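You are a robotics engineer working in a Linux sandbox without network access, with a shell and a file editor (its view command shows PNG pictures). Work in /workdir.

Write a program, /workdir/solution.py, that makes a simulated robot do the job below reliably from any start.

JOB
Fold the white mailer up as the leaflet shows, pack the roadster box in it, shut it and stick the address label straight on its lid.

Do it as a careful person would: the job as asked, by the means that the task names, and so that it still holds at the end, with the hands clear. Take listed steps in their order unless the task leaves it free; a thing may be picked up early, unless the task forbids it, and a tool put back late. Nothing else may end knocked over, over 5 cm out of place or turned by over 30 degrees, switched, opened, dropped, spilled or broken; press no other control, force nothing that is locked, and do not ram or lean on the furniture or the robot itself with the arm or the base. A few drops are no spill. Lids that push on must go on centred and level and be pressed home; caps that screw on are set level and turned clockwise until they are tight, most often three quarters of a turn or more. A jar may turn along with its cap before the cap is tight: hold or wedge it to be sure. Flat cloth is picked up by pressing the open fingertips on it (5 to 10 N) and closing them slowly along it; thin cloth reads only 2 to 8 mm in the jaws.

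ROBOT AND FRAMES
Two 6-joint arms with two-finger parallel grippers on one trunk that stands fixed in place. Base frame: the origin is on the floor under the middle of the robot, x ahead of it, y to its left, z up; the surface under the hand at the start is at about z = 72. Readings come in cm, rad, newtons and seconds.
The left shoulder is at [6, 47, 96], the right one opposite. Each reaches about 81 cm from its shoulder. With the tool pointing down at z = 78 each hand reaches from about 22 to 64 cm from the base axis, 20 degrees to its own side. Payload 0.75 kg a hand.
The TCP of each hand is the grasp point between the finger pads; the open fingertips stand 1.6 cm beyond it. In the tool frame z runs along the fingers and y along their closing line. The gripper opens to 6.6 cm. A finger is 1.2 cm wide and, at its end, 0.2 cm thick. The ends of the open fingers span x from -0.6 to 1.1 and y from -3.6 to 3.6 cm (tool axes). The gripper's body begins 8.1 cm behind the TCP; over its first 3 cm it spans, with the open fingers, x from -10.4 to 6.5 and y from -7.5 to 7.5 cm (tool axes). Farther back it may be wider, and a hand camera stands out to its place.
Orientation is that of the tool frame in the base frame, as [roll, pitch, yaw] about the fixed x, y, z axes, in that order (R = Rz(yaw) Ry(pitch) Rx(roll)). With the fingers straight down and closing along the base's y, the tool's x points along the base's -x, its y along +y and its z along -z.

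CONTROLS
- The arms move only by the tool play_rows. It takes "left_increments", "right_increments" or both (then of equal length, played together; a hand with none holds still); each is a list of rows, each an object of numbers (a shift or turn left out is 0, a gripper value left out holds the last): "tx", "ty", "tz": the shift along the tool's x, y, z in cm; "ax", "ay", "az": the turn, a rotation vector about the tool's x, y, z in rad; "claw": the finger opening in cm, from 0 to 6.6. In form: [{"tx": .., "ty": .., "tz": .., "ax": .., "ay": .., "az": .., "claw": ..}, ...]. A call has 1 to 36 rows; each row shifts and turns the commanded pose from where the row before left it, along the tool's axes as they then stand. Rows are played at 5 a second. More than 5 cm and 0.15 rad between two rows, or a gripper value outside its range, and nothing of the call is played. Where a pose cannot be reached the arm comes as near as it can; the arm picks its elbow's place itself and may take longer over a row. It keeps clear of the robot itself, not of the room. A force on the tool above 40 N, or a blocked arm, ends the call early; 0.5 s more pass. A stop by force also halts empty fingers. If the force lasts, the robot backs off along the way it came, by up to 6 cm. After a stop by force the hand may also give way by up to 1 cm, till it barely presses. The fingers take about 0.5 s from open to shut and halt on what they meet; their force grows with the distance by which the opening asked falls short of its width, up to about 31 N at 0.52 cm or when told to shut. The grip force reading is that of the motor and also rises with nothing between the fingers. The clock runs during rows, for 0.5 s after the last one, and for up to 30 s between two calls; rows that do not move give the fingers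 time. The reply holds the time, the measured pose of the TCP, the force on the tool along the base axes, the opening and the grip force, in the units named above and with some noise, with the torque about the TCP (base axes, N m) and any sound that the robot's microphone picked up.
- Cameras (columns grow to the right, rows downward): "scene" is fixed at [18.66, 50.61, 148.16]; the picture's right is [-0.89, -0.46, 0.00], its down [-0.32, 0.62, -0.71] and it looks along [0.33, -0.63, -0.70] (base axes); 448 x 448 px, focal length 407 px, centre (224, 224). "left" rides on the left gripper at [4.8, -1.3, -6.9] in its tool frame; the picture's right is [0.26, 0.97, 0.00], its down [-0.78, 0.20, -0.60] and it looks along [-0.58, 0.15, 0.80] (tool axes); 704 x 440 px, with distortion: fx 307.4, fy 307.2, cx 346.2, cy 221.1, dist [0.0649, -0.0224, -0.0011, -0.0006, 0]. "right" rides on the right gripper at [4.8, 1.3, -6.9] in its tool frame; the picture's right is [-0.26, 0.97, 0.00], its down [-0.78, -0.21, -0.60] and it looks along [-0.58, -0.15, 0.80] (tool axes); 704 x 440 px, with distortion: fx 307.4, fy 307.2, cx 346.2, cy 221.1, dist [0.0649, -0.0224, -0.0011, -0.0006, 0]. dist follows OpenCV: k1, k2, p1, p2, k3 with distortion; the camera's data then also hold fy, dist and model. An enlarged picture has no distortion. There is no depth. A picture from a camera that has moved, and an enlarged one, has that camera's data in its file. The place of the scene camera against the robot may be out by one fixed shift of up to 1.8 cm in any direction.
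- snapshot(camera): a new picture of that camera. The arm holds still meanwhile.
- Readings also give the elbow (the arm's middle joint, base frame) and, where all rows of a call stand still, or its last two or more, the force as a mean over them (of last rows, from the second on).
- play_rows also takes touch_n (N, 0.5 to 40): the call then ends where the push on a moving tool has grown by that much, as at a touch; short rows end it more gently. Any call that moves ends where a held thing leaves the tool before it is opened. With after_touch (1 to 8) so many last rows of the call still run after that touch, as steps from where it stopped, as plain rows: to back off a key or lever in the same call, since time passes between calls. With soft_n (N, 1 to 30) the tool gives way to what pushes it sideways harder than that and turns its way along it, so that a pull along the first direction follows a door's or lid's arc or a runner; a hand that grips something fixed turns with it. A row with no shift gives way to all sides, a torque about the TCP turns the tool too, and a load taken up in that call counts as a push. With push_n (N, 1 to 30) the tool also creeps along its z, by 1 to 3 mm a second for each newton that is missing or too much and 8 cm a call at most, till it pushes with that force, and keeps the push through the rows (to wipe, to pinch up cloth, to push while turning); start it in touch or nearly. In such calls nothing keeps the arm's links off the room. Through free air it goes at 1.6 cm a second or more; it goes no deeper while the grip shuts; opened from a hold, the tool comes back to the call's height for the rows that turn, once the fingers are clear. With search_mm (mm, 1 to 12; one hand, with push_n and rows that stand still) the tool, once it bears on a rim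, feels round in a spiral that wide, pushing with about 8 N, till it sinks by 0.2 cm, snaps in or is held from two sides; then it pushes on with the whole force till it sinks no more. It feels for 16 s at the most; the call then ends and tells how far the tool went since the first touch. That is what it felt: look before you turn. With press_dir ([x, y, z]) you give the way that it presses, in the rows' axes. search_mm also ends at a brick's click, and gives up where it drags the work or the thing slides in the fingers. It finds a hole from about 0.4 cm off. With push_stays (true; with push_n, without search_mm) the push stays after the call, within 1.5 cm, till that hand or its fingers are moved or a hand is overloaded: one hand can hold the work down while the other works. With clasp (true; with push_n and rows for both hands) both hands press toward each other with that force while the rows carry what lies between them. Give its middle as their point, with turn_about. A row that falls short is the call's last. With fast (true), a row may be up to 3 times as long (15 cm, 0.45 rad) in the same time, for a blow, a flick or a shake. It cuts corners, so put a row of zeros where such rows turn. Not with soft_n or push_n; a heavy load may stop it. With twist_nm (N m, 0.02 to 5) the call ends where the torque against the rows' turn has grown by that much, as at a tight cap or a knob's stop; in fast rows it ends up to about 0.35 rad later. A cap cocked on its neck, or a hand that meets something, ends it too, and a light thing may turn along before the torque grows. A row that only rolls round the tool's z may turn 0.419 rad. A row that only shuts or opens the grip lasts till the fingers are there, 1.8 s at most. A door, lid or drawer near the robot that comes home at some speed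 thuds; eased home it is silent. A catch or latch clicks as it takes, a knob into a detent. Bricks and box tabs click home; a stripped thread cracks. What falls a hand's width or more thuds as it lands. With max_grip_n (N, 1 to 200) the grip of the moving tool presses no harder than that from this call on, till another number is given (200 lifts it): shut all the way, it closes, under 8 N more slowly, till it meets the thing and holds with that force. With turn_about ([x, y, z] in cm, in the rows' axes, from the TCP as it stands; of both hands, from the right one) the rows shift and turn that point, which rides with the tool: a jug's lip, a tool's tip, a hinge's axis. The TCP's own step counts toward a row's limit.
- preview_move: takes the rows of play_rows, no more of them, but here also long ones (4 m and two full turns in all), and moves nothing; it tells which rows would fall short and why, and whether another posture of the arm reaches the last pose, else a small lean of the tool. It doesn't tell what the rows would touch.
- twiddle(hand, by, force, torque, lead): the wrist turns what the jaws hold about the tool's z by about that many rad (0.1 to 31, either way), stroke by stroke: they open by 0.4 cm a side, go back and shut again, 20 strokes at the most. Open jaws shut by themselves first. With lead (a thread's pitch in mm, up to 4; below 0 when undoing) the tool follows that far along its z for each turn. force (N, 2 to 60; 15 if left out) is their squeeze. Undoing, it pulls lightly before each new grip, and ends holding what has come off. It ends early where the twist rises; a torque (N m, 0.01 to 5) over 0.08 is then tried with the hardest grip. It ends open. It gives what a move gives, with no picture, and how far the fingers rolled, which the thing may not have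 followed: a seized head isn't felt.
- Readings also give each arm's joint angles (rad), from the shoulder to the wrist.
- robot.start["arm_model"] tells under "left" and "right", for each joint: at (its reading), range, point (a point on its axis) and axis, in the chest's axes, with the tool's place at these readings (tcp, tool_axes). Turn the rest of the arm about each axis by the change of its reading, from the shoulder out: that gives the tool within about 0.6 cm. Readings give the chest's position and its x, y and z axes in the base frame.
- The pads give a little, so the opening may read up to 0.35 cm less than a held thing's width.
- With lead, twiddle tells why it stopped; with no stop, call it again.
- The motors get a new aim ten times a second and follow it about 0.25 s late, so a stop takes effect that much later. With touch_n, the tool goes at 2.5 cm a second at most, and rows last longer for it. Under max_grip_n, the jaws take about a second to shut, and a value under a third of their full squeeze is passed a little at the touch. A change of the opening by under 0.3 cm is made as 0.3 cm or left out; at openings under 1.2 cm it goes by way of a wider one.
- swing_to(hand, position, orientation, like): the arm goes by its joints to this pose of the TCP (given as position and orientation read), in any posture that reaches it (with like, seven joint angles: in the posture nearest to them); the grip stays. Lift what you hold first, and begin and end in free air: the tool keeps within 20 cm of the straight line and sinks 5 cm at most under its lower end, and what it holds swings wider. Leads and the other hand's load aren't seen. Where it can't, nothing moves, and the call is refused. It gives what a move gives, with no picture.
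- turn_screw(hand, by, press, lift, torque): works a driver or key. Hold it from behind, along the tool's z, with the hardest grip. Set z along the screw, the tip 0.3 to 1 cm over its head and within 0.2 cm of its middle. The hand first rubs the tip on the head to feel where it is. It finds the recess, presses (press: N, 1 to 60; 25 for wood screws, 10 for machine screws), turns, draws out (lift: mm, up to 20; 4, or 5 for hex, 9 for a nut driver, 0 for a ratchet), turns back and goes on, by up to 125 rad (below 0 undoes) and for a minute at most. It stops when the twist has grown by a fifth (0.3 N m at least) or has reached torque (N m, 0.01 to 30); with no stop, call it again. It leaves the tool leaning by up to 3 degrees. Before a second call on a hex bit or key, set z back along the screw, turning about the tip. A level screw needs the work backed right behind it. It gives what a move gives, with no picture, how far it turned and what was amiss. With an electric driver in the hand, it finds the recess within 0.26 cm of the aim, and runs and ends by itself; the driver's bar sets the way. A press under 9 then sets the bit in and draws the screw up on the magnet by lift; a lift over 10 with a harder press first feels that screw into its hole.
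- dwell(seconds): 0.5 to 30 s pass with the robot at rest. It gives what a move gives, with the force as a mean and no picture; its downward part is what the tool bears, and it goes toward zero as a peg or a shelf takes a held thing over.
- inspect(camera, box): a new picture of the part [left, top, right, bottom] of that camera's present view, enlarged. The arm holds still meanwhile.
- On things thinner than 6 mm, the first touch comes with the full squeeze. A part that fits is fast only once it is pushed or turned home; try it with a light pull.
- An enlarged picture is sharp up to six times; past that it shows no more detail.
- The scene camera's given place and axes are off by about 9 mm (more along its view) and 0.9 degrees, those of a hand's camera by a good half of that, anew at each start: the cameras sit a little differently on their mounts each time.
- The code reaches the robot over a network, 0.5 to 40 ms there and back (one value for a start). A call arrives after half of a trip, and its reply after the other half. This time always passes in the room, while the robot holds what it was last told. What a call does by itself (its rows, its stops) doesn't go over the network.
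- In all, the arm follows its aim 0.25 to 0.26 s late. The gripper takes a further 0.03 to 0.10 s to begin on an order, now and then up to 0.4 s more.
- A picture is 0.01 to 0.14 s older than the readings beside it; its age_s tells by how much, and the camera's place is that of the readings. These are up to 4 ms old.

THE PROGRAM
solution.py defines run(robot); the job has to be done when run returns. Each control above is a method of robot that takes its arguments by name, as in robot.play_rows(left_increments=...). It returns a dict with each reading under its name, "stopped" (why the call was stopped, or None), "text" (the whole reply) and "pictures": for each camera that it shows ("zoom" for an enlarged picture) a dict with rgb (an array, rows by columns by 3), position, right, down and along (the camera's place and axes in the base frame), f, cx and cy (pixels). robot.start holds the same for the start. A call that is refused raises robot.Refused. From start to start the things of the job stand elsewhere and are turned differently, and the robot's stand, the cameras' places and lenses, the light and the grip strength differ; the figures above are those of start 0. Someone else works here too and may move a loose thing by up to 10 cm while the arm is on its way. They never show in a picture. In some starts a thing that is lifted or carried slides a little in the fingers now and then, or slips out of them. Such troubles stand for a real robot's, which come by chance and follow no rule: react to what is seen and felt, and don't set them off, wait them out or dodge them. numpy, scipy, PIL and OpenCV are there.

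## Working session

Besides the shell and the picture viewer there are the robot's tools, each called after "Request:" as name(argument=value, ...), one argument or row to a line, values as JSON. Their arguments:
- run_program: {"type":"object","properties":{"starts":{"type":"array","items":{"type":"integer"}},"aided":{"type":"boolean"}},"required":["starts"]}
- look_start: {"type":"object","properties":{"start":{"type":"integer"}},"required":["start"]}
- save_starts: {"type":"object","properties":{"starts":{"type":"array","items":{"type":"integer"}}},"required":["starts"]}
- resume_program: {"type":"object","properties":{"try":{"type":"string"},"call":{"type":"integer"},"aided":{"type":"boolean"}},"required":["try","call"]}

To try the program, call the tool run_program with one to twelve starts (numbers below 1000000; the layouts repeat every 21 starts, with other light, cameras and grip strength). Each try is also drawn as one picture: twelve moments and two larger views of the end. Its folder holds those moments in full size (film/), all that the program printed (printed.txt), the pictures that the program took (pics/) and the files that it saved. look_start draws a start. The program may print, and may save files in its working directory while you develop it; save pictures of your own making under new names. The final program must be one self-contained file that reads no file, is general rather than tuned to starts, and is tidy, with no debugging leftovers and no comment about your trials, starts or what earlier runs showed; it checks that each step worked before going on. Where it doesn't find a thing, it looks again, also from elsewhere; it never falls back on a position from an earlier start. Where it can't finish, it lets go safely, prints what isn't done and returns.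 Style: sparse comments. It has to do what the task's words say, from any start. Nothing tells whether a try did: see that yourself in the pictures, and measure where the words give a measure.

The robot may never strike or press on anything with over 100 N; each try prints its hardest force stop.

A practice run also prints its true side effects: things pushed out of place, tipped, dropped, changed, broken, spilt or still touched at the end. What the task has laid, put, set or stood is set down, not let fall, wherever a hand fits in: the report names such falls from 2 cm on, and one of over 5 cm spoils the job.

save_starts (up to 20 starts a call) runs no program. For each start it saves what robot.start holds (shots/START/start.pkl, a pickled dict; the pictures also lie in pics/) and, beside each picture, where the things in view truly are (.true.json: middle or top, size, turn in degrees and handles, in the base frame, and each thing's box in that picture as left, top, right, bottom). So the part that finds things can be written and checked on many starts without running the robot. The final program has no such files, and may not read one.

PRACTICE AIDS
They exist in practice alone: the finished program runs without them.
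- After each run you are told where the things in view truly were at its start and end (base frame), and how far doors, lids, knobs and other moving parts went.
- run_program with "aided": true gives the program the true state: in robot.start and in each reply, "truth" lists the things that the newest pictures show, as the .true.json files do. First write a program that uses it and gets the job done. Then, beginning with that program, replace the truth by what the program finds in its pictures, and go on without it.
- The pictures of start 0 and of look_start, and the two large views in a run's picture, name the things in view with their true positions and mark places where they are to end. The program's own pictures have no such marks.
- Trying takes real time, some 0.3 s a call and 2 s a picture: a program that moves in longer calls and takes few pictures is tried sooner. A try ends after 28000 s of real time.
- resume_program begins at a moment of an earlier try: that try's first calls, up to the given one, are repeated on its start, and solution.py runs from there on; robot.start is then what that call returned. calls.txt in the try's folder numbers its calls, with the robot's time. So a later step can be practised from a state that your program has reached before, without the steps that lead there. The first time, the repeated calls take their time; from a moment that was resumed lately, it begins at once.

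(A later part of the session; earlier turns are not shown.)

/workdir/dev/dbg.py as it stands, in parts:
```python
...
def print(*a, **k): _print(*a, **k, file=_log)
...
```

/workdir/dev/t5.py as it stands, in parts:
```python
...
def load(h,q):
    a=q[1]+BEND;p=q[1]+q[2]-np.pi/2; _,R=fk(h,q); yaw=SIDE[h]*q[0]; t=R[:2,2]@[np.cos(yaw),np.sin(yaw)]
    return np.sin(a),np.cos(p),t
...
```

```bash
cd /workdir/dev; for f in ops4 ops5 ops6; do echo "#### $f"; cat $f.py; done
```

```text
#### ops4
def tabpos(d, side="right"):
    a, b, c = [d.T[f"white mailer {side} " + n]["now"] for n in ("outer wall", "wall top", "inner wall")]
    p = spot(dict(ROW=a, RWT=b, RIW=c), "RIW", 14.31 + 4.75, 0, .14); return f"OW {a:.1f} WT {b:.1f} IW {c:.1f} sum {a + b + c:.1f} bead u {p[0]:.3f} low {p[2] - .15:.3f}"
def seat(g, d, m, o, v=-.6):
    h = m.h; R = tool([-.05, -.12, 1], V); P = g.arm[o.h].pose()
    def push(N, F, z, w): return m([8.06 + w / 2, v, z], R, w, N * U - F * UP), (*P, None, m(ZERO, f=-N * U - 12 * UP)[3])
    g.move(**{h: [m([8.22, v, 2.6], R, 1.5)]}, speed=3, free=False, wait=1)
    a, b = zip(push(9, 3, 2.6, 1.8), push(13, 10, 2.2, 2.2), push(13, 12, 1.4, 2.2))
    g.move(**{h: a, o.h: b}, speed=2, free=False, wait=3); d.at(h); d.note(g.robot.snapshot(camera="scene")); print(tabpos(d, h))
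    g.move(**{h: [push(4, 4, 1.4, 2.2)[0], m([8.5, v, 1.6], R, 3.5), m([8.5, v, 7], R, 3.5)], o.h: [push(4, 4, 1.4, 2.2)[1], (*P, None, -15 * UP)]}, speed=15, free=False, wait=1)
    g.jaws(h, 0, 1)
def click(g, d, m, v=-.6):
    h = m.h; R = tool([0, -.12, 1], V)
    g.move(**{h: [m([8.35, v, 5.3], R, 0, -5 * UP)]}, speed=8, free=False)
    g.move(**{h: [m([8.35, v, 5.2], R, 0, -28 * UP)]}, speed=4, free=False, wait=6); d.at(h)
    g.move(**{h: [m([8.35, v, 9], R)]}, speed=10, free=False); d.shot("click", w=70); print(tabpos(d, h))
def sidepose(m, w, out=0):
    R = tool([0, -S(35), C(35)], -V); return m(np.array([8.49, 0, 2.2]) - R[:, 2] * out, R, w)
def holdside(g, d, m):
    h = m.h; path = [sidepose(m, 4, 7), sidepose(m, 4)]
    g.goto(h, path, speed=8); print(gap(g, h, path))
    g.move(**{h: [sidepose(m, 0)]}, speed=3, free=False, wait=4); d.at(h)
def letgo(g, h, by=9, up=0, w=4):
    g.move(**{h: [(*g.arm[h].pose(), None)]}, speed=8, free=False); g.jaws(h, w, 1); leave(g, h, by, up)
def roll(g, d, m, o, v=-.6):
    h = m.h; P = g.arm[o.h].pose()
    def at(a, top, wall, rho, w, by=0, N=0, F=0):
        R = tool([S(by), -.12, C(by)], V)
        return m(against(dict(ROW=a, RWT=top, RIW=wall), "RIW", 14.31 + rho, v, R, w, -U, 1.5), R, w, N * U - F * UP), (*P, None, m(ZERO, f=-N * U - 15 * UP)[3])
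    over = [at(60, 35, 15, 3.4, 6.2, 10), at(84, 42, 18, 3.7, 6.2, 8), at(90, 50, 22, 3.8, 6.2, 6), at(91, 66, 29, 3.9, 6.2, 3), at(91, 78, 38, 3.9, 5.8, 2), at(91, 82, 53, 3.8, 5, 1), at(91, 85, 64, 3.7, 4, 0, 3, -1)]
    home = [at(90, 78, 87, 3.7, 3, 0, 6, -2), at(90, 70, 110, 3.7, 2.4, 0, 10, -1)]
    down = [at(90, 70, 110, 3.7, 2.4, 0, 13, 14)]
    def play(path, **kw): a, b = zip(*path); g.move(**{h: a, o.h: b}, free=False, **kw); d.at(h); d.note(g.robot.snapshot(camera="scene")); print(tabpos(d, h))
    path = [x[0] for x in over + home]
    g.goto(h, [at(25, 28, 12, 3.4, 6.2, 10)[0]], then=path); print(gap(g, h, path))
    play(over, speed=5); play(home, speed=3, wait=1); play(down, speed=2, wait=3)
    R = tool([0, -.12, 1], V); ease = at(90, 70, 110, 3.7, 2.4, 0, 4, 4)
    g.move(**{h: [ease[0], m([8.5, v, 1.6], R, 3.5), m([8.5, v, 7], R, 3.5)], o.h: [ease[1], (*P, None, -15 * UP)]}, speed=15, free=False, wait=1)
    g.jaws(h, 0, 1)
def roll(g, d, m, o, v=-.6):
    h = m.h; P = g.arm[o.h].pose(); arm = g.arm[h]
    def at(a, top, wall, rho, w, by=0):
        R = tool([S(by), -.12, C(by)], V)
        return m(against(dict(ROW=a, RWT=top, RIW=wall), "RIW", 14.31 + rho, v, R, w, -U, 1.5), R, w)
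    def look(): d.at(h, g.last[h + "_gripper_force"]); d.note(g.robot.snapshot(camera="scene")); print(tabpos(d, h), d.T["white mailer"]["centre"])
    over = [at(60, 35, 15, 3.4, 6.2, 10), at(84, 42, 18, 3.7, 6.2, 8), at(90, 50, 22, 3.8, 6.2, 6), at(91, 66, 29, 3.9, 6.2, 3), at(91, 84, 32, 3.9, 5.8, 2), at(91, 94, 41, 3.8, 4.6, 1), at(91, 95, 55, 3.7, 3.2)]
    g.goto(h, [at(25, 28, 12, 3.4, 6.2, 10)], then=over); print(gap(g, h, over))
    g.move(**{h: over}, speed=5, free=False); look()
    R = tool([0, -.12, 1], V)
    g.move(**{h: [m([8.95 - w / 2, v, z], R, w) for w, z in ((2.4, 1.6), (1.8, 1.7), (1.3, 1.8))]}, speed=2, free=False, wait=2); look()
    g.move(**{h: [m([8.45, v, 1.8], R, 0)]}, speed=2, free=False, wait=3); look()
    for k in range(3):
        if arm.width < 1: break
        g.move(**{h: [m([8.45, v, 1.8], tool([0, t, 1], V)) for t in (-.3, 0, -.12)]}, speed=5, free=False); look()
    def push(N, F, z, w): return m([8.06 + w / 2, v, z], R, w, N * U - F * UP), (*P, None, m(ZERO, f=-N * U - 15 * UP)[3])
    a, b = zip(push(9, 3, 1.8, 1.5), push(13, 10, 1.6, 2.2), push(13, 14, 1.2, 2.2))
    g.move(**{h: a, o.h: b}, speed=2, free=False, wait=3); look()
    ease = push(4, 4, 1.2, 2.2)
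    g.move(**{h: [ease[0], m([8.5, v, 1.6], R, 3.5), m([8.5, v, 7], R, 3.5)], o.h: [ease[1], (*P, None, -15 * UP)]}, speed=15, free=False, wait=1)
    g.jaws(h, 0, 1); look()
#### ops5
def pack(g, d, m):
    h = m.h; arm = g.arm[h]; b = d.T["roadster box"]; c = np.array([*b["centre"][:2], 73.9]); R = tool(UP, rz(b["yaw"]) @ U)
    if R[0, 0] > 0: R = R @ rz(180)
    Q = tool(UP, U); g.high = 21
    g.goto(h, [(c + 6 * UP, R, 6.6), (c, R)], 10); g.move(**{h: [(c, R, 0)]}, speed=3, free=False, wait=3); d.at(h); d.shot("picked", cam=h)
    g.move(**{h: [(c + 8 * UP, R)]}, carry=True)
    g.goto(h, [m([0, -1.5, 10], Q), m([0, -.7, 6.5], Q)], 8); d.shot("over", cam=h)
    g.move(**{h: [m([0, -.7, 2.2], Q), m([0, -.7, 2.1], Q, None, -3 * UP)]}, speed=5, free=False, wait=1); d.at(h)
    g.jaws(h, 5.1, 2); g.move(**{h: [m([0, -.9, 7], Q), m([0, -3, 12], Q)]}, speed=10, free=False); d.shot("packed", cam=h)
def lidnow(d): return dict(BW=d.T["white mailer back wall"]["now"], LID=d.T["white mailer lid"]["now"])
def wing(g, d, m, folds):
    h = m.h
    def at(e, s=2.9, back=0):
        R = lean(55, np.interp(e, [0, 130], [22, -18]))
        return m(against(folds | dict(RLW=e), "RLW", 7.71 + s, 16.2, R) - R[:, 2] * back, R, 0)
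    path = [at(e) for e in (-18, 10, 35, 60, 80, 100, 120, 132, 143)]
    g.goto(h, [at(-18, 3.2, 5)], then=path); print(gap(g, h, path))
    g.move(**{h: path[:1]}, speed=10)
    g.move(**{h: path[1:5]}, speed=6, free=False)
    g.move(**{h: path[5:]}, speed=6, free=False, wait=5); d.at(h); g.took(g.robot.dwell(seconds=10))
    g.move(**{h: [at(125), at(100), at(70), at(62, 2.9, 5)]}, speed=8, free=False); d.shot("rest", w=80)
def tuck(g, d, m, folds):
    h = m.h; arm = g.arm[h]
    def at(a, lid, w, out=0):
        Q, t = placed(folds | dict(LID=lid, TF=a))["TF"]; R = tool(Q @ V, -U)
        return m(Q @ [2, 22.2 + out, .14] + t, R, w)
    l = folds["LID"]; path = [at(a, l - a * .12, 0) for a in (20, 45, 70, 90, 105, 120)]
    g.goto(h, [at(0, l, 4, 5), at(0, l, 4)], 8, then=path); print(gap(g, h, path))
    g.move(**{h: [at(0, l, 0)]}, speed=3, free=False, wait=3); d.at(h)
    g.move(**{h: path}, speed=7, free=False, wait=3); d.at(h); d.shot("tuck", w=90)
    g.move(**{h: [at(100, l - 10, 0), at(68, l - 5, 0)]}, speed=9, free=False); g.jaws(h, 3, 1); leave(g, h, 5, 3); d.shot("rest", w=90)
def flappose(m, folds, w, out=0, by=30, F=0):
    Q, t = placed(folds)["TF"]; R = tool(C(by) * Q @ V + S(by) * U, -U)
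    return m(Q @ [3.5, 22.2, .14] + t - R[:, 2] * out, R, w, -F * placed(folds)["LID"][0] @ V)
def holdflap(g, d, m, folds, lid=-12):
    h = m.h; then = [flappose(m, folds | dict(LID=lid, TF=a), 0) for a in (0, 30, 60, 95)]
    g.goto(h, [flappose(m, folds, 4, 5), flappose(m, folds, 4)], 8, then=then); print(gap(g, h, then))
    g.move(**{h: [flappose(m, folds, 0)]}, speed=3, free=False, wait=3); d.at(h)
    folds = folds | dict(LID=lid, TF=0)
    g.move(**{h: [flappose(m, folds, 0, F=12)]}, speed=4, free=False); d.at(h)
    return folds
def tuck(g, d, m, folds):
    h = m.h
    at = lambda a, w=0: flappose(m, folds | dict(TF=a), w, F=10 if w == 0 else 0)
    path = [at(a) for a in (20, 45, 70, 90, 105)]; print(gap(g, h, path))
    g.move(**{h: path}, speed=7, free=False, wait=3); d.at(h); d.shot("tuck", w=90)
    g.move(**{h: [at(80), at(60)]}, speed=9, free=False); letgo(g, h, 4, 3, 3); d.shot("rest", w=90)
def flappose(m, folds, w, out=0, by=30, F=0):
    Q, t = placed(folds)["TF"]; R = tool(C(by) * Q @ V + S(by) * U, -U if by > 20 else U)
    return m(Q @ [4, 22.2, .14] + t - R[:, 2] * out, R, w, -F * placed(folds)["LID"][0] @ V)
def holdflap(g, d, m, folds, by=30, lid=0):
    h = m.h; then = [flappose(m, folds | dict(LID=lid - a * .12, TF=a), 0, 0, by) for a in (0, 15, 30, 45, 60, 80, 100)][:1 if by > 20 else 9]
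    first = flappose(m, folds, 4, 0, by); R = then[0][1]
    g.goto(h, [(first[0] - 5 * R[:, 2], R, 4), (first[0], R)], 8, then=then); print(gap(g, h, then))
    g.move(**{h: [(first[0], R, 0)]}, speed=3, free=False, wait=3); d.at(h)
    g.move(**{h: [(first[0], R, 0, -12 * UP), flappose(m, folds | dict(LID=lid, TF=0), 0, 0, by, 12)]}, speed=4, free=False); d.at(h)
    return folds | dict(LID=lid, TF=0)
def tuck(g, d, m, folds):
    h = m.h
    at = lambda a, w=0: flappose(m, folds | dict(LID=-a * .12, TF=a), w, 0, 6, 10)
    path = [at(a) for a in (15, 30, 45, 60, 80, 100)]; print(gap(g, h, path))
    g.move(**{h: path}, speed=7, free=False, wait=3); d.at(h); d.shot("tuck", w=90)
    g.move(**{h: [at(80), at(60)]}, speed=9, free=False); letgo(g, h, 4, 3, 3); d.shot("rest", w=90)
def close(g, d, m, folds):
    h = m.h
    def at(lid, tf, back=0):
        by = np.interp(lid, [0, 70], [0, 32]); R = tool([0, -S(by), C(by)], -U)
        return m(against(folds | dict(LID=lid, TF=tf), "TF", 1, 22.5, R, depth=1) - R[:, 2] * back, R, 0)
    l, a = folds["LID"], folds["TF"]
    path = [at(l, a), at(l + 6, 75), at(12, 90), at(25, 98), at(40, 104), at(52, 108), at(62, 110), at(68, 110), at(74, 106)]
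    g.goto(h, [at(l, a - 12, 3)], then=path); print(gap(g, h, path))
    for x in path: g.move(**{h: [x]}, speed=5, free=False); d.at(h); d.shot("close", w=80)
    leave(g, h, 4, 3); d.shot("left", w=80)
def close(g, d, m, folds):
    h = m.h
    def at(lid, tf, F=0, G=0, wide=0, back=0):
        by = np.interp(lid, [20, 70], [10, 30]); R = tool([0, -S(by), C(by)], U); y = np.array([0, C(by), S(by)]); f = folds | dict(LID=lid, TF=tf)
        Q, t = placed(f)["LID"]; tip = spot(f, "TF", 1, 22.55, 0)
        w = min(5, (Q.T @ (tip - t))[2] / -(Q[:, 2] @ y)) + wide
        return m(tip + y * w / 2 - R[:, 2] * back, R, w, -F * Q[:, 1] + G * Q[:, 2])
    def on(lid, G):
        R = tool([0, -S(25), C(25)], U); Q = placed(folds | dict(LID=lid))["LID"][0]
        return m(tipat(spot(folds | dict(LID=lid), "LID", 1, 18.2, 0), R, 5.5, V), R, 5.5, G * Q[:, 2])
    l, a = folds["LID"], folds["TF"]
    path = [at(l, a, 0, 0, 1.5), at(l + 6, 75, 4, 0, 1.2), at(12, 92, 7, 1, .6), at(25, 102, 8, 2), at(40, 108, 8, 4), at(52, 112, 8, 4), at(62, 114, 8, 4), at(68, 114, 8, 4), at(75, 112, 8, 4), on(77, 4), on(85, 8), on(91, 16)]
    g.goto(h, [at(l, a - 12, 0, 0, 1.5, 3)], then=path); print(gap(g, h, path))
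    g.move(**{h: path[:3]}, speed=5, free=False); d.at(h); d.shot("close", cam="right")
    for x in path[3:]: g.move(**{h: [x]}, speed=5, free=False); d.at(h); d.shot("close", cam="right")
    leave(g, h, 4, 3); d.shot("left", cam="right")
def watch(g, h, at, az, by=60, far=24):
    back = np.array([S(by) * C(az), S(by) * S(az), C(by)]); R = tool(back, UP) @ ry(35)
    g.goto(h, [(at + far * back + R @ [-4.8, 0, 8.5], R, 6.6)])
def backstop(g, d, m):
    R = lean(55, 30); p = np.array([4.5, 5.65, 2.8])
    g.goto(m.h, [m(p + [3, 4, 5], R, 0), m(p + [0, 1.5, 0], R), m(p, R)], 8); print(gap(g, m.h, [m(p, R)]))
def close(g, d, m, o, folds):
    h = m.h; P = g.arm[o.h].goal
    def at(lid, tf, F=0, G=0, wide=0, back=0):
        by = np.interp(lid, [20, 70], [10, 30]); R = tool([0, -S(by), C(by)], U); y = np.array([0, C(by), S(by)]); f = folds | dict(LID=lid, TF=tf)
        Q, t = placed(f)["LID"]; tip = spot(f, "TF", -.5, 22.55, 0)
        w = min(5, (Q.T @ (tip - t))[2] / -(Q[:, 2] @ y)) + wide; push = -F * Q[:, 1] + G * Q[:, 2]
        stop = max(0, push[1] + .3 * push[2]) * np.array([-.35, 1, 0])
        return m(tip + y * w / 2 - R[:, 2] * back, R, w, push + stop * U), (*P, None, m(ZERO, f=-stop)[3])
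    def on(lid, G):
        R = tool([0, -S(25), C(25)], U); Q = placed(folds | dict(LID=lid))["LID"][0]
        return m(tipat(spot(folds | dict(LID=lid), "LID", -.5, 18.2, 0), R, 5.5, V), R, 5.5, G * Q[:, 2]), P
    def play(path): a, b = zip(*path); g.move(**{h: a, o.h: b}, speed=5, free=False); d.at(h); d.shot("close", w=70)
    l, a = folds["LID"], folds["TF"]
    path = [at(l, a, 0, 0, 1.5), at(l + 6, 75, 4, 0, 1.2), at(12, 92, 7, 1, .6), at(25, 102, 9, 2), at(40, 108, 9, 4), at(52, 112, 9, 4), at(62, 114, 9, 3), at(68, 114, 9, 3), at(75, 112, 9, 3), on(77, 4), on(85, 8), on(91, 16)]
    g.goto(h, [at(l, a - 12, 0, 0, 1.5, 2)[0]], then=[x[0] for x in path]); print(gap(g, h, [x[0] for x in path]))
    play(path[:4])
    for x in path[4:]: play([x])
    leave(g, h, 4, 3); d.shot("left", w=70)
def wing(g, d, m, folds):
    h = m.h; arm = g.arm[h]
    def at(e, w=5, s=2.8, back=0):
        R = lean(55, np.interp(e, [0, 90], [22, 8]))
        return m(against(folds | dict(RLW=e), "RLW", 7.71 + s, 16.2, R, w, -V) - R[:, 2] * back, R, w)
    path = [at(e) for e in (-18, 10, 35, 60, 80, 100)] + [at(120, 3.8), at(135, 2.7)]
    g.goto(h, [at(-18, 5, 3.2, 5)], then=path); print(gap(g, h, path))
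    g.move(**{h: path[:1]}, speed=10)
    g.move(**{h: path[1:]}, speed=6, free=False); d.at(h); d.shot("wing", cam=h)
    g.move(**{h: [(*at(150, 1.8)[:2], 0)]}, speed=3, free=False, wait=8); d.at(h); d.shot("wing", cam=h)
    g.move(**{h: [at(125, 4), at(100), at(80), at(72, 5, 2.9, 6)]}, speed=8, free=False); d.shot("rest", w=80)
WORK = rz(-90), np.array([37, 0, 72.])
def holdflap(g, d, m, folds, by=30, lid=0):
    h = m.h; then = [flappose(m, folds | dict(LID=lid - a * .12, TF=a), 0, 0, by) for a in (0, 15, 30, 45, 60, 80, 100)][:1 if by > 20 else 9]
    first = flappose(m, folds, 4, 0, by); R = then[0][1]
    g.goto(h, [(first[0] - 5 * R[:, 2], R, 4), (first[0], R)], 8, then=then); print(gap(g, h, then))
    g.move(**{h: [(first[0], R, 0)]}, speed=3, free=False, wait=3); d.at(h)
    g.move(**{h: [(first[0], R, 0, -12 * UP), flappose(m, folds | dict(LID=lid, TF=0), 0, 0, by, 12)]}, speed=4, free=False); d.at(h)
    folds = folds | dict(LID=lid, TF=0); m = Side(WORK, m.sign)
    g.move(**{h: [g.arm[h].goal, flappose(m, folds, 0, 0, by), flappose(m, folds, 0, 0, by, 14)]}, speed=4, free=False); d.at(h); d.shot("held", w=80)
    return folds
def wing(g, d, m, o, folds):
    h = m.h; arm = g.arm[h]; P = *g.arm[o.h].goal, None; F0 = g.arm[o.h].f
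    def at(e, F=4.5, w=5, s=3, back=0):
        R = lean(55, np.interp(e, [0, 90], [22, 8])); f = folds | dict(RLW=e)
        x = m(against(f, "RLW", 7.71 + s, 16.2, R, w, -V) - R[:, 2] * back, R, w, F * placed(f)["RLW"][0][:, 2])
        return x, (*P, F0 - x[3])
    def play(path, **kw): a, b = zip(*path); g.move(**{h: a, o.h: b}, free=False, **kw); d.at(h); d.shot("wing", cam=h)
    path = [at(-18, 0), at(10, 2), at(35), at(60), at(80), at(100), at(120, 4, 3.8), at(135, 2, 2.7)]
    g.goto(h, [at(-18, 0, 5, 3.2, 5)[0]], then=[x[0] for x in path])
    g.move(**{h: path[0][:1]}, speed=10)
    play(path[1:4], speed=6); play(path[4:], speed=6)
    play([at(162, 0, 1.1)], speed=2, wait=5)
    play([at(125, 0, 4), at(100, 0), at(80, 0), at(76, 0, 5, 3, 6)], speed=8)
def close(g, d, m, o, folds):
    h = m.h; P = g.arm[o.h].goal
    def at(lid, tf, F=0, G=0, wide=0, back=0):
        by = np.interp(lid, [20, 70], [10, 28]); R = tool([0, -S(by), C(by)], U); y = np.array([0, C(by), S(by)]); f = folds | dict(LID=lid, TF=tf)
        Q, t = placed(f)["LID"]; tip = spot(f, "TF", -.5, 22.45, 0)
        w = min(5, (Q.T @ (tip - t))[2] / -(Q[:, 2] @ y)) + wide; push = -F * Q[:, 1] + G * Q[:, 2]
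        stop = max(0, push[1] + .3 * push[2]) * np.array([-.35, 1, 0])
        return m(tip + y * w / 2 - R[:, 2] * back, R, w, push + stop * U), (*P, None, m(ZERO, f=-stop)[3])
    def play(path, **kw): a, b = zip(*path); g.move(**{h: a, o.h: b}, speed=5, free=False, **kw); d.at(h); d.shot("close", w=70)
    l, a = folds["LID"], folds["TF"]
    path = [at(l, a, 0, 0, 1.5), at(l + 6, 75, 4, 0, 1.2), at(12, 92, 8, 1, .6), at(25, 104, 10, 1), at(40, 112, 10, 1), at(52, 116, 10, 1), at(62, 116, 10, 1), at(68, 116, 10, 2), at(77, 112, 9, 3), at(77, 98, 0, 2, 1), at(77, 92, 0, 0, 1.5, 4)]
    g.goto(h, [at(l, a - 12, 0, 0, 1.5, 2)[0]], then=[x[0] for x in path]); print(gap(g, h, [x[0] for x in path]))
    play(path[:4])
    for x in path[4:]: play([x])
    R = tool([0, -S(12), C(12)], U); p = np.array([-.5, -3.9, 5.1])
    g.move(**{h: [m(p + [0, .4, 6], R, 0)]}, speed=8, wait=2)
    for z, F in ((2.5, 3), (1, 5), (0, 8), (0, 16), (0, 24)): g.move(**{h: [m(p + [0, z * .1, z], R, 0, -F * UP)]}, speed=4, free=False, wait=2); d.at(h); d.shot(f"press {F}", w=70)
    leave(g, h, 4, 3); d.shot("left", w=70)
def close(g, d, m, o, folds):
    h = m.h; P = g.arm[o.h].goal; arm = g.arm[h]
    def at(lid, tf, F=0, G=0, wide=0, back=0):
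        by = np.interp(lid, [20, 70], [10, 28]); R = tool([0, -S(by), C(by)], U); y = np.array([0, C(by), S(by)]); f = folds | dict(LID=lid, TF=tf)
        Q, t = placed(f)["LID"]; tip = spot(f, "TF", -.5, 22.45, 0)
        w = min(5, (Q.T @ (tip - t))[2] / -(Q[:, 2] @ y)) + wide; push = -F * Q[:, 1] + G * Q[:, 2]
        stop = max(0, push[1] + .3 * push[2]) * np.array([-.35, 1, 0])
        return m(tip + y * w / 2 - R[:, 2] * back, R, w, push + stop * U), (*P, None, m(ZERO, f=-stop)[3])
    def play(path, **kw): a, b = zip(*path); g.move(**{h: a, o.h: b}, speed=5, free=False, **kw); d.at(h); d.shot("close", w=70)
    l, a = folds["LID"], folds["TF"]
    path = [at(l, a, 0, 0, 1.5), at(l + 6, 75, 3, 0, 1.2), at(12, 92, 6, 1, .6), at(25, 102, 6, 3)]
    g.goto(h, [at(l, a - 12, 0, 0, 1.5, 2)[0]], then=[x[0] for x in path + [at(77, 112)]])
    play(path); F, G, last = 6, 3, 25
    for lid, tf in ((40, 110), (52, 113), (62, 114), (70, 114), (78, 110)):
        miss = placed(folds | dict(LID=last))["LID"][0].T @ (m.m * (m.R.T @ (arm.pose()[0] - arm.goal[0])))
        F, G, last = np.clip(F + 3.5 * miss[1], 2, 12), np.clip(G - 3.5 * miss[2], 0, 10), lid; print(miss, F, G)
        play([at(lid, tf, F, G)])
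    play([at(78, 100, 0, G, .8)]); play([at(78, 100, 0, 0, 1.2, 4)])
    R = tool([0, -S(12), C(12)], U); p = np.array([-.5, -3.9, 5.1])
    g.move(**{h: [m(p + [0, .4, 7], R)]}, speed=8); g.jaws(h, 0, 1)
    for z, F in ((2.5, 3), (1, 5), (0, 8), (0, 16), (0, 24)): g.move(**{h: [m(p + [0, z * .1, z], R, 0, -F * UP)]}, speed=4, free=False, wait=2); d.at(h); d.shot(f"press {F}", w=70)
    leave(g, h, 4, 3); d.shot("left", w=70)
def close(g, d, m, o, folds):
    h = m.h; P = g.arm[o.h].goal; arm = g.arm[h]; lidax = lambda lid: placed(folds | dict(LID=lid))["LID"]
    def at(lid, tf, F=0, G=0, wide=0, back=0):
        by = np.interp(lid, [20, 60], [10, 22]); R = tool([0, -S(by), C(by)], U); y = np.array([0, C(by), S(by)])
        Q, t = lidax(lid); tip = spot(folds | dict(LID=lid, TF=tf), "TF", .5, 22.4, 0)
        w = min(5, (Q.T @ (tip - t))[2] / -(Q[:, 2] @ y)) + wide; push = -F * Q[:, 1] + G * Q[:, 2]
        stop = max(0, push[1] + .3 * push[2]) * np.array([-.35, 1, 0])
        return m(tip + y * w / 2 - R[:, 2] * back, R, w, push + stop * U), (*P, None, m(ZERO, f=-stop)[3])
    def play(path, speed=5, **kw): a, b = zip(*path); g.move(**{h: a, o.h: b}, speed=speed, free=False, **kw); d.at(h); d.shot("close", cam=h)
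    l, a = folds["LID"], folds["TF"]
    path = [at(l, a, 0, 0, 1.5), at(l + 6, 75, 4, 0, 1.2), at(12, 92, 8, 1, .6), at(25, 104, 8.5, 3), at(40, 112, 8.5, 3), at(52, 115, 8.5, 3)]
    g.goto(h, [at(l, a - 12, 0, 0, 1.5, 2)[0]], then=[x[0] for x in path + [at(77, 112)]])
    play(path); local = lambda p: m.m * (m.R.T @ (p - m.t))
    F = np.clip(8 + 2 * (local(arm.pose()[0]) - local(arm.goal[0])) @ lidax(52)[0][:, 1], 5, 11); print(F)
    play([at(64, 114, F, 3)]); play([at(76, 110, F - 1, 5, -.4)])
    p, R = arm.pose(); y = R[:, 1] * np.sign(R[:, 1] @ m.R[:, 1]); rear = local(p + y * arm.width / 2) - [0, 5.26, 4.95]
    now = np.degrees(np.arctan2(-rear[1], rear[2])); print(rear, now)
    def on(lid, by, w, G):
        R = tool([0, -S(by), C(by)], U)
        return m(tipat(rx(lid - now) @ rear + [0, 5.26, 4.95], R, w, V), R, w, G * lidax(lid)[0][:, 2]), P
    play([on(now, 12, arm.claw + .6, 5), on(now + 1, 6, 5.5, 6)], 2); play([on(84, 6, 5.5, 9)], 3); play([on(90, 6, 5.5, 14)], 3, wait=2); play([on(90, 6, 5.5, 22)], 3, wait=2)
    leave(g, h, 4, 3); d.shot("left", cam=h)
def home(g, *hands):
    for h in hands: g.goto(h, [(np.array([24, -38 * SIDE[h], 93.]), DOWN)])
#### ops6
def peel(g, d):
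    h = "right"; arm = g.arm[h]; b = d.T["address label"]; m = Side((rz(b["yaw"]), np.array(b["centre"])), 1); p = np.array([0, -3., 0])
    best = []
    for cam in (U, -U):
        R = tool([0, -C(25), S(25)], cam); path = [m(p - 5 * R[:, 2], R, 2.5), m(p, R)]; q = g.posture(h, path); print(cam, q); best.append((abs(q[5]), path, R))
    _, path, R = min(best, key=lambda x: x[0]); d.keep["cam"] = R[:, 0]
    g.goto(h, path[:1]); d.shot("before", cam=h); g.move(**{h: path[1:]}, speed=5); d.at(h); d.shot("around", cam=h)
    g.move(**{h: [m(p, R, 0)]}, speed=2, free=False, wait=3); d.at(h); d.shot("pinched", cam=h); d.shot("pinched", at=m.t, w=45)
    for x in ([0, .1, 1], [0, .5, 2.5], [0, 1, 5], [0, 0, 9]):
        g.move(**{h: [m(p + x, R)]}, speed=4, free=False); d.at(h); d.shot("lift", cam=h); d.shot("lift", at=m.t + 3 * UP, w=45); print(d.T["address label"])
def shift(g, d, m, to):
    h = m.h; R = lean(20, 0); p = np.array([1, 0, 5 + low(R)]); n = Side(to, m.sign)
    g.goto(h, [m(p + 4 * UP, R, 6.6), m(p + .5 * UP, R)], 8)
    g.move(**{h: [m(p, R, None, -10 * UP)]}, speed=3, free=False); d.at(h)
    g.move(**{h: [n(p, R, None, -10 * UP)]}, speed=5, free=False); d.at(h)
    g.move(**{h: [n(p, R), n(p + 6 * UP, R)]}, speed=8, free=False); d.shot("shifted", cam=h)
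def stick(g, d, m, o):
    h = m.h; R = tool([0, -C(28), S(28)], d.keep["cam"]); top = 5.0
    def at(a, w=0, lift=0): return m([2.1, 4.2 - 7.05 * C(a), top + 7.05 * S(a) + lift], R, w)
    def show(tag): d.at(h); d.shot(tag, cam=o.h); t = d.T["address label"]; M = d.M(); print("    label", M[0].T @ (t["centre"] - M[1]), t["yaw"], t["tilt"], t["foot_top_z"])
    Q = lean(45, 10); p = np.array([-2.1, 2.4, top + low(Q)])
    g.goto(o.h, [o(p + [8, 0, 9], Q, 0)])
    g.move(**{h: [at(36, 0, 7), at(36, 0, 3)]}, speed=12); g.move(**{h: [at(36, 0, .6)]}, speed=6); show("over"); print(gap(g, h, [at(4)]))
    for x in (at(36), at(25), at(14), at(6)): g.move(**{h: [x]}, speed=3, free=False); show("lay")
    path = [o(p + [1, 0, 2]), o(p + .3 * UP), o(p, None, None, -8 * UP)]; print(gap(g, o.h, path))
    g.move(**{o.h: path}, speed=5, free=False); show("pressed")
    g.move(**{h: [m([2.1, -2.85, top + 1.2], R, 1.4)]}, speed=2, free=False, wait=2); show("open")
    g.move(**{h: [m([2.1, -5, top + 1.3], R)]}, speed=3, free=False); show("out")
    leave(g, h, 3, 6); show("gone"); home(g, h)
    for u, v in ((2.1, 0), (2.1, -3), (.1, -3), (4.1, -3), (4.1, 3.2), (.1, 3.2)):
        a = g.arm[o.h].goal[0]; q = np.array([-u, v, top + low(Q)])
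        g.move(**{o.h: [(a + 1.5 * UP,), o(q + 1.5 * UP), o(q + .2 * UP), o(q, None, None, -8 * UP)]}, speed=6, free=False, wait=1); show("dab")
    leave(g, o.h, 8, 4); show("done"); home(g, o.h); d.shot("done", w=50)
def stick(g, d, m, o):
    h = m.h; R = tool([0, -C(45), S(45)], d.keep["cam"]); top = 4.85
    def at(v, z, w=0): return m([2.1, v, top + z], R, w)
    def show(tag): d.at(h); d.shot(tag, cam=o.h); t = d.T["address label"]; M = d.M(); print("    label", M[0].T @ (t["centre"] - M[1]), t["yaw"], t["tilt"], t["foot_top_z"])
    Q = lean(50, 15); p = np.array([-2.1, 2.4, top + low(Q)])
    g.goto(o.h, [o(p + [8, 0, 7], Q, 0)])
    g.move(**{h: [at(-.3, 12), at(-.3, 8)]}, speed=12); g.move(**{h: [at(-.3, 6)]}, speed=6); show("over"); print(gap(g, h, [at(-2.5, 1)]))
    for x in (at(-.3, 5.4), at(-1.2, 4.2), at(-2.0, 2.7), at(-2.6, 1.2)): g.move(**{h: [x]}, speed=3, free=False); show("lay")
    path = [o(p + [1, 0, 2]), o(p + .3 * UP), o(p, None, None, -8 * UP)]; print(gap(g, o.h, path))
    g.move(**{o.h: path}, speed=5, free=False); show("pressed")
    g.move(**{h: [at(-2.6, 1.4, 1.4)]}, speed=2, free=False, wait=2); show("open")
    g.move(**{h: [at(-4, 1.4, 1.4)]}, speed=3, free=False); show("out")
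    g.move(**{h: [at(-5.5, 1.6, 1.4)]}, speed=3, free=False); show("out")
    leave(g, h, 3, 6); show("gone")
    for u, v in ((2.1, 0), (2.1, -3), (.1, -3), (4.1, -3), (4.1, 3.2), (.1, 3.2)):
        a = g.arm[o.h].goal[0]; q = np.array([-u, v, top + low(Q)])
        g.move(**{o.h: [(a + 1.5 * UP,), o(q + 1.5 * UP), o(q + .2 * UP), o(q, None, None, -8 * UP)]}, speed=6, free=False, wait=1); show("dab")
    leave(g, o.h, 8, 4); show("done"); home(g, o.h); d.shot("done", w=50)
```

```bash
cd /workdir/dev; for f in dbg e6 e11 e15 e16 e17 e18; do echo "#### $f"; cat $f.py; done; cat mk.sh show.sh sheet.py; grep -n "class Side" -A22 *.py | head -60
```

```text
#### dbg

SHORT = lambda n: "".join(w[0] for w in n.replace("white mailer ", "").split()).upper() if n not in ("white mailer lid",) else "LID"
class Dbg:
    def __init__(s, g):
        s.g = g; s.n = 0; s.T = {}; s.sc = g.robot.start["pictures"].get("scene"); s.note(g.robot.start)
    def note(s, r):
        new = {t["name"]: t for t in r.get("truth", [])}; s.T.update(new)
        return " ".join(f"{SHORT(n)}={t['now']:.0f}" for n, t in sorted(new.items()) if "now" in t and abs(t["now"]) > .5) + (f" M={new['white mailer']['centre']} {new['white mailer']['yaw']} t{new['white mailer']['tilt']}" if "white mailer" in new else "")
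    def M(s):
        m = s.T["white mailer"]; return rz(m["yaw"]), np.array([*m["centre"][:2], 72.0])
    def shot(s, tag, cam="scene", at=None, w=60):
        if cam == "scene":
            if s.sc is None: s.sc = s.g.robot.snapshot(camera="scene")["pictures"]["scene"]
            P = s.M()[1] + [0, 0, 3] if at is None else at
            d = P - s.sc["position"]; c = np.array([d @ s.sc["right"], d @ s.sc["down"]]) / (d @ s.sc["along"]) * s.sc["f"] + 224
            c = np.clip(c, w, 448 - w)
            r = s.g.robot.inspect(camera="scene", box=[int(c[0] - w), int(c[1] - w), int(c[0] + w), int(c[1] + w)]); im = r["pictures"]["zoom"]["rgb"]
        else:
            r = s.g.robot.snapshot(camera=cam); im = r["pictures"][cam]["rgb"]
        im = np.ascontiguousarray(im).copy(); cv2.putText(im, f"{s.n} {tag}", (5, 20), 0, .7, (255, 255, 0), 2)
        Image.fromarray(im).save(f"d{s.n:03d}.png"); print(f"[{s.n}] {tag}:", s.note(r)); s.n += 1
    def zoom(s, tag, cam, box):
        r = s.g.robot.inspect(camera=cam, box=box); im = np.ascontiguousarray(r["pictures"]["zoom"]["rgb"]).copy(); cv2.putText(im, f"{s.n} {tag}", (5, 20), 0, .7, (255, 255, 0), 2)
        Image.fromarray(im).save(f"d{s.n:03d}.png"); print(f"[{s.n}] {tag}:", " ".join(f"{SHORT(t['name'])}={t['now']:.1f}" for t in r.get("truth", []) if "now" in t)); s.n += 1; s.note(r)
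    def at(s, h, tag=""):
        a = s.g.arm[h]; R, t = s.M(); p = a.pose()[0]
        print("   ", tag, h[0], "tip", R.T @ (p - t), "err", R.T @ (p - a.goal[0]), "F", (R.T @ a.force).round(1), "w", a.width)
CAL8 = dict(left=[1.44, .62, -.49, -5.93, -.56, .87, -.56, -.6, -.06, .37, -.78, -.65], right=[-.46, -.58, .65, 1.17, .74, -1.32, .53, -.02, .07, -.18, -.02, -.01])
def cal8(g):
    for h, c in CAL8.items():
        c = np.array(c); c[:6] = np.radians(c[:6]); c[9:] = np.radians(c[9:]); g.arm[h].cal = c; g.arm[h].goal = g.arm[h].pose()
_log = open("log.txt", "w", buffering=1)
_print = print
def print(*a, **k): _print(*a, **k, file=_log)
def _box(lo, hi, st=1.5):
    ax = [np.linspace(a, b, max(2, int((b - a) / st) + 2)) for a, b in zip(lo, hi)]
    return np.stack(np.meshgrid(*ax), -1).reshape(-1, 3)
BODY = np.vstack([_box([-2.3, -7.5, -10.5], [2.3, 7.5, -8.3]), _box([-3.2, -4, -12.7], [3.2, 4, -8.3]), _box([3, -3, -11], [6.3, 3, -7.5]), _box([-11.2, -2.5, -14.7], [-3, 2.5, -10.7]), _box([-3.5, -3.5, -23], [3.5, 3.5, -12.7])])
def cloud(p, R, w):
    f = [[sx * min(.6 + .33 * s_, 2.7), sy * (w / 2 + t * min(.2 + .42 * s_, 2.5)), -s_] for s_ in np.arange(0, 8.4, .7) for sx in (-1, 0, 1) for sy in (-1, 1) for t in (0, 1)]
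    return np.vstack([BODY, f]) @ R.T + p
def gap(g, h, path):
    from scipy.spatial import cKDTree
    o = g.arm["left" if h == "right" else "right"]; T = cKDTree(cloud(*o.goal, o.claw)); a = g.arm[h]; R, c = a.goal[1], a.claw; d = []; z = []; q = a.qd; Q = []; ob = []; sx = 99
    for w in path:
        R = R if len(w) < 2 or w[1] is None else w[1]; c = c if len(w) < 3 or w[2] is None else w[2]
        P = cloud(w[0], R, c); d.append(T.query(P)[0].min()); sx = min(sx, P[P[:, 2] < 84, 0].min(initial=99) - 18); z.append(P[:len(BODY), 2].min() - 72); ob.append(np.linalg.norm(np.maximum(np.abs((P - [57.1, -33.7, 75.7]) @ rz(-79)) - [5.5, 6, 3.7], 0), axis=1).min()); q = a.solve(w[0], R, q); Q.append(q)
        if q is None: return f"unreachable {w[0]}"
    Q = np.array(Q)
    return f"stand {sx:.1f} gap {min(d):.1f} body z {min(z):.1f} feeder {min(ob):.1f} q4..6 {Q[:, 3:].min(0).round(1)} {Q[:, 3:].max(0).round(1)}"
def clear(p, R, w, folds, other=None, skip=()):
    from scipy.spatial import cKDTree
    P = cloud(np.array(p, float), R, w); B, F = P[:len(BODY)], P[len(BODY):]; out = []
    for X, tag, lim in ((B, "body", 2), (F, "fing", .7)):
        T_ = cKDTree(X); D = {n: T_.query(FILL[n] @ Q.T + t)[0].min() for n, (Q, t) in placed(folds).items() if n not in skip}
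        out.append(tag + " " + " ".join(f"{n}={x:.1f}" for n, x in D.items() if x < lim))
    return f"z {B[:, 2].min():.1f} " + " | ".join(out) + (f" | other {cKDTree(cloud(*other)).query(P)[0].min():.1f}" if other else "")
def rep(g, m, side, tag):
    a = g.arm[m.h]; p, Q = a.pose(); y = Q[:, 1] * np.sign(Q[:, 1] @ (m.R @ (m.m * side)))
    print("   ", tag, m.m * (m.R.T @ (p + y * a.width / 2 - m.t)), (m.m * (m.R.T @ np.array(g.last.get(m.h + "_mean force", a.force)))).round(1), a.width)
class Count:
    def __init__(s, robot): s.r = robot; s.n = 0; s.seen = set(); s.start = robot.start; s.Refused = robot.Refused
    def __getattr__(s, k):
        def call(**kw):
            r = getattr(s.r, k)(**kw); s.n += 1
            t = [l for l in r["text"].split("\n") if l and "joints allow" not in l and not re.match(r"(t|(left_|right_|chest|truth|scene|zoom|left|right)[a-z_ ]*):", l)]
            if t and k not in ("inspect", "snapshot"): print("  !", s.n, " ".join(t).replace("; the commanded pose is now the measured one", "")[:200])
            return r
        return call
def stages(g, d, *steps):
    on = RESUME is None; marks = {}
    for name, f in steps:
        on = on or name == RESUME["name"]
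        if not on: continue
        marks[name] = dict(name=name, n=g.robot.n, arms={h: dict(a.__dict__) for h, a in g.arm.items()}, T=dict(d.T), sc={k: v for k, v in d.sc.items() if k != "rgb"}, keep=dict(d.keep))
        marks[name] = pickle.loads(pickle.dumps(marks[name])); pickle.dump(marks, open("marks.pkl", "wb")); print(f"== {name} @{g.robot.n}")
        f()
def run(robot):
    g = Rig(Count(robot)); cal8(g); d = Dbg(g); d.keep = {}
    if RESUME:
        for h, a in g.arm.items(): a.__dict__.update(RESUME["arms"][h])
        d.T, d.sc, g.robot.n, d.keep = RESUME["T"], RESUME["sc"], RESUME["n"], RESUME["keep"]
    try: go(g, d)
    except Stopped as e:
        print("STOPPED", e)
        for h in SIDE: d.at(h)
        d.shot("stop"); d.shot("stop", cam="left"); d.shot("stop", cam="right")
    finally: pickle.dump(DATA, open("data.pkl", "wb"))
#### e6
def go(g, d):
    L = lambda: Side(d.M(), -1); Rr = lambda: Side(d.M(), 1)
    def a():
        home(g, "left", "right"); d.shot("start")
        hover(g, L(), 0, 0, 35, 0, 6.6); print(g.arm["left"].q)
        rod(g, d, Rr(), L(), -1, 88); d.shot("up", w=90)
    def b():
        front(g, d, Rr(), L(), (rz(-95), np.array([33, -4, 72.]))); home(g, "right"); d.shot("front up")
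    def c():
        hover(g, L(), 0, 1.3, 30, 0, 6.6); print(g.arm["left"].q)
        back(g, d, Rr(), L())
    def slide():
        a = g.arm["left"]; p, R = a.goal
        g.move(left=[(p, R, None, -14 * UP), (p + [3, 5.5, 0], rz(4) @ R, None, -14 * UP), (p + [3, 5.5, 0], rz(4) @ R, None, -20 * UP)], speed=4, free=False); d.at("left"); d.shot("slid")
    stages(g, d, ("rod", a), ("pinch", b), ("lid", c), ("lid2", slide), ("lid3", lambda: back2(g, d, Rr(), L())), ("ears", lambda: 0))
#### e11
def go(g, d):
    L = lambda: Side(d.M(), -1); Rr = lambda: Side(d.M(), 1)
    def ears(): ear(g, d, Rr(), 1); ear(g, d, Rr(), -1, 86)
    stages(g, d, ("ears2", lambda: crease(g, d, Rr())), ("ears3", ears), ("sweep", lambda: sweep(g, d, Rr(), L())), ("roll", lambda: roll(g, d, Rr())), ("left", lambda: 0))
#### e15
def go(g, d):
    L = lambda: Side(d.M(), -1); Rr = lambda: Side(d.M(), 1)
    def swap(): letgo(g, "left"); d.shot("free", w=80); holdside(g, d, Rr()); bear(g, "right"); d.shot("held", w=80)
    def ears(): ear(g, d, L(), 1, 86); ear(g, d, L(), -1, 86); d.shot("ears", w=80)
    def rolled(): roll(g, d, L(), Rr()); click(g, d, L())
    stages(g, d, ("top", lambda: click(g, d, Rr())), ("swap", swap), ("ears", ears), ("sweep", lambda: sweep(g, d, L(), Rr())), ("roll", rolled), ("pack", lambda: 0))
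#### e16
def go(g, d):
    L = lambda: Side(d.M(), -1); Rr = lambda: Side(d.M(), 1); g.high = 21
    def packed(): letgo(g, "right", 7); home(g, "right"); pack(g, d, L()); home(g, "left"); d.shot("packed", w=80)
    def left(): holdside(g, d, Rr()); bear(g, "right"); wing(g, d, L(), lidnow(d))
    def right(): letgo(g, "right", 7); home(g, "right"); holdside(g, d, L()); bear(g, "left"); wing(g, d, Rr(), lidnow(d))
    stages(g, d, ("pack", packed), ("left", left), ("right", right), ("tuck", lambda: tuck(g, d, Rr(), lidnow(d))), ("close", lambda: 0))
#### e17
def go(g, d):
    L = lambda: Side(d.M(), -1); Rr = lambda: Side(d.M(), 1); g.high = 21
    def left(): f = holdflap(g, d, Rr(), lidnow(d), 30, 6); wing(g, d, L(), Rr(), f); letgo(g, "right", 6, 0, 3); home(g, "right"); d.shot("left", w=80)
    def right(): d.keep["f"] = f = holdflap(g, d, L(), lidnow(d), 6); wing(g, d, Rr(), L(), f); home(g, "right")
    def shutlid(): backstop(g, d, Rr()); close(g, d, L(), Rr(), lidnow(d) | dict(TF=d.T["white mailer tuck flap"]["now"])); leave(g, "right", 6, 4); home(g, "left", "right"); d.shot("end", w=70)
    stages(g, d, ("left", left), ("right", right), ("tuck", lambda: tuck(g, d, L(), d.keep["f"])), ("close", shutlid), ("end", lambda: 0))
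#### e18
def go(g, d):
    L = lambda: Side(d.M(), -1); Rr = lambda: Side(d.M(), 1); g.high = 10
    d.M = lambda: (rz(-92), np.array([38.8, -.2, 72]))
    stages(g, d, ("lay", lambda: stick(g, d, Rr(), L())), ("fin", lambda: 0))
#!/bin/bash
cd /workdir/dev; cat kin.py arm.py geo.py card.py dbg.py "$@" > ../solution.py
python3 - <<'P'
import os,glob,pickle,base64
f=os.environ.get("FROM")
if f:
    n,name=f.split(":"); d=glob.glob(f"/workdir/runs/{int(n):03d}_*")[0]; m=pickle.load(open(d+"/marks.pkl","rb"))[name]
    t=f"RESUME = pickle.loads(__import__('base64').b64decode({base64.b64encode(pickle.dumps(m))!r}))\n"; print("try",os.path.basename(d),"call",m["n"])
else: t="RESUME = None\n"
open("/workdir/solution.py","a").write(t)
P
python3 -m py_compile ../solution.py
#!/bin/bash
cd /workdir; d=$(ls -d runs/* | tail -1); if [ -n "$Q" ]; then sed 's/ [LR][IO]W=[0-9]*//g; s/ [LR]WT=[0-9]*//g; s/ [LR][FB]E=[0-9]*//g' $d/log.txt; else cat $d/log.txt; fi; python3 dev/sheet.py - "${1:--}" ${2:-250}
import sys,glob
from PIL import Image
runs=sorted(glob.glob('/workdir/runs/*'))
d=runs[-1] if len(sys.argv)<2 or sys.argv[1]=='-' else glob.glob(f'/workdir/runs/{int(sys.argv[1]):03d}_*')[0]
fs=sorted(glob.glob(d+'/d[0-9]*.png'))
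if len(sys.argv)>2 and sys.argv[2]!='-': fs=[fs[i] for i in eval('list('+sys.argv[2]+')') if i<len(fs)]
H=int(sys.argv[3]) if len(sys.argv)>3 else 300
ims=[Image.open(f) for f in fs]; ims=[i.resize((int(i.width*H/i.height),H),Image.LANCZOS) for i in ims]
x=y=0;pos=[]
for i in ims:
    if x+i.width>1500: x=0;y+=H
    pos.append((x,y));x+=i.width
W=Image.new('RGB',(max(p[0]+i.width for p,i in zip(pos,ims)),y+H))
for p,i in zip(pos,ims): W.paste(i,p)
W.save('/workdir/v/a.png'); print(d,W.size)
geo.py:14:class Side:
geo.py-15-    """Mailer coordinates for one hand, mirrored for the left one."""
geo.py-16-    def __init__(s, M, sign): s.R, s.t = M; s.sign = sign; s.h = HANDS[sign]; s.m = np.array([sign, 1, 1.])
geo.py-17-    def __call__(s, p, R=None, claw=None, f=ZERO):
geo.py-18-        if R is not None: R = s.R @ (R if s.sign > 0 else mirror(R))
geo.py-19-        return s.R @ (s.m * p) + s.t, R, claw, s.R @ (s.m * f)
geo.py-20-def tipat(p, R, w, side):
geo.py-21-    """Where the middle between the tips has to be for the finger on that side to have its tip at p."""
geo.py-22-    y = R[:, 1] * np.sign(R[:, 1] @ side)
geo.py-23-    return np.array(p, float) - y * w / 2
geo.py-24-def low(R):
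geo.py-25-    """How far the lowest corner of a fingertip lies under its middle."""
geo.py-26-    return .6 * abs(R[2, 0])
```

```bash
cd /workdir; python3 - <<'E'
import pickle
L=pickle.load(open('dev/lay.pkl','rb'))
print(type(L), list(L.keys())[:3] if isinstance(L,dict) else len(L))
x=L[8]
for k,t in (x.items() if isinstance(x,dict) else enumerate(x)):
    if 'mailer ' in str(k) and 'lid' not in str(k): continue
    print(k,t)
for i in range(20):
    x=L[i]
    print(i,[ (n[:5],x[n]['centre'][:2],round(x[n]['yaw'])) for n in x if n in('white mailer','roadster box','address label') or 'leafl' in n])
E
ls runs | tail -5; ls runs/098*; cat runs/098*/calls.txt | tail -3
```

```text
<class 'dict'> [0, 1, 2]
white mailer {'name': 'white mailer', 'centre': [37.9, -1.5, 72.1], 'size': [17.6, 10.5, 0.3], 'yaw': -85.0, 'tilt': 0, 'foot_top_z': [72.0, 72.3], 'box': [79, -6, 300, 106]}
roadster box {'name': 'roadster box', 'centre': [53.6, 31.9, 73.7], 'size': [10.0, 4.4, 3.4], 'yaw': 41.0, 'tilt': 0, 'foot_top_z': [72.0, 75.4], 'box': [427, 185, 463, 257]}
address label {'name': 'address label', 'centre': [52.9, -34.6, 79.5], 'size': [6.0, 8.0, 0.0], 'yaw': -79.0, 'tilt': 0, 'foot_top_z': [79.4, 79.6]}
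white mailer left lid wing {'name': 'white mailer left lid wing', 'centre': [52.2, 9.2, 72.1], 'handles': [[53.3, 10.7, 72.1]], 'moves': 'turns', 'axis': [1.0, 0.09, 0.0], 'pivot': [52.1, 7.5, 72.1], 'now': 0.0, 'shut_open': [90.0, 0.0], 'box': [283, 147, 315, 208]}
0 [('white', [37.8, -5.1], -73), ('roads', [53.3, 22.5], 136), ('addre', [51.1, -34.1], -127)]
1 [('white', [32.9, -14.3], -121), ('roads', [53.3, 19.5], 170), ('addre', [55.3, -39.5], -72)]
2 [('white', [26.8, -6.6], -90), ('roads', [45.3, 11.2], -39), ('addre', [41.4, -34.8], -98)]
3 [('white', [37.0, -5.6], -107), ('roads', [53.1, 20.5], -110), ('addre', [51.1, -35.5], -67)]
4 [('white', [37.1, -18.5], -36), ('roads', [49.3, 21.7], 88), ('addre', [41.1, -39.3], -119)]
5 [('white', [32.4, -2.4], -83), ('roads', [56.9, 15.1], -73), ('addre', [48.8, -32.7], -107)]
6 [('white', [32.4, -4.1], -51), ('roads', [53.0, 19.2], 128), ('addre', [40.6, -40.8], -95)]
7 [('white', [35.3, -5.4], -106), ('roads', [43.4, 20.7], -155), ('addre', [39.6, -34.6], -83)]
8 [('white', [37.9, -1.5], -85), ('roads', [53.6, 31.9], 41), ('addre', [52.9, -34.6], -79)]
9 [('white', [33.4, -8.1], -98), ('roads', [52.2, 10.1], -60), ('addre', [44.6, -39.5], -57)]
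10 [('white', [42.3, -16.0], -102), ('roads', [48.9, 16.5], -46), ('addre', [53.9, -44.5], -69)]
11 [('white', [26.9, -10.2], -89), ('roads', [52.7, 8.4], 157), ('addre', [46.2, -38.1], -91), ('maile', [75.1, -20.4], -84)]
12 [('white', [32.0, -13.7], -61), ('roads', [47.3, 10.9], -115), ('addre', [43.4, -47.8], -92)]
13 [('white', [31.1, -15.9], -109), ('roads', [44.9, 9.9], -139), ('addre', [44.1, -47.3], -79)]
14 [('white', [37.0, -9.2], -65), ('roads', [54.9, 23.5], 81), ('addre', [58.7, -35.1], -58)]
15 [('white', [41.5, -11.1], -124), ('roads', [55.5, 18.3], 58), ('addre', [55.8, -44.5], -83)]
16 [('white', [31.0, -11.9], -121), ('roads', [48.2, 21.9], -100), ('addre', [54.7, -40.7], -107)]
17 [('white', [36.6, -10.0], -119), ('roads', [51.1, 19.2], -19), ('addre', [46.9, -38.4], -56)]
18 [('white', [32.9, -2.8], -75), ('roads', [56.7, 20.3], -138), ('addre', [52.7, -31.3], -125)]
19 [('white', [28.4, -5.6], -103), ('roads', [50.2, 19.4], 73), ('addre', [43.2, -33.8], -84)]
094_start8
095_start8
096_start8
097_start8
098_start8
calls.txt
d000.png
d001.png
d002.png
d003.png
d004.png
d005.png
d006.png
d007.png
d008.png
d009.png
d010.png
d011.png
d012.png
d013.png
d014.png
d015.png
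d016.png
d017.png
data.pkl
film
film.png
log.txt
marks.pkl
pics
printed.txt
solution.py
455 631.1 s swing_to
456 631.8 s swing_to
457 631.9 s inspect
```

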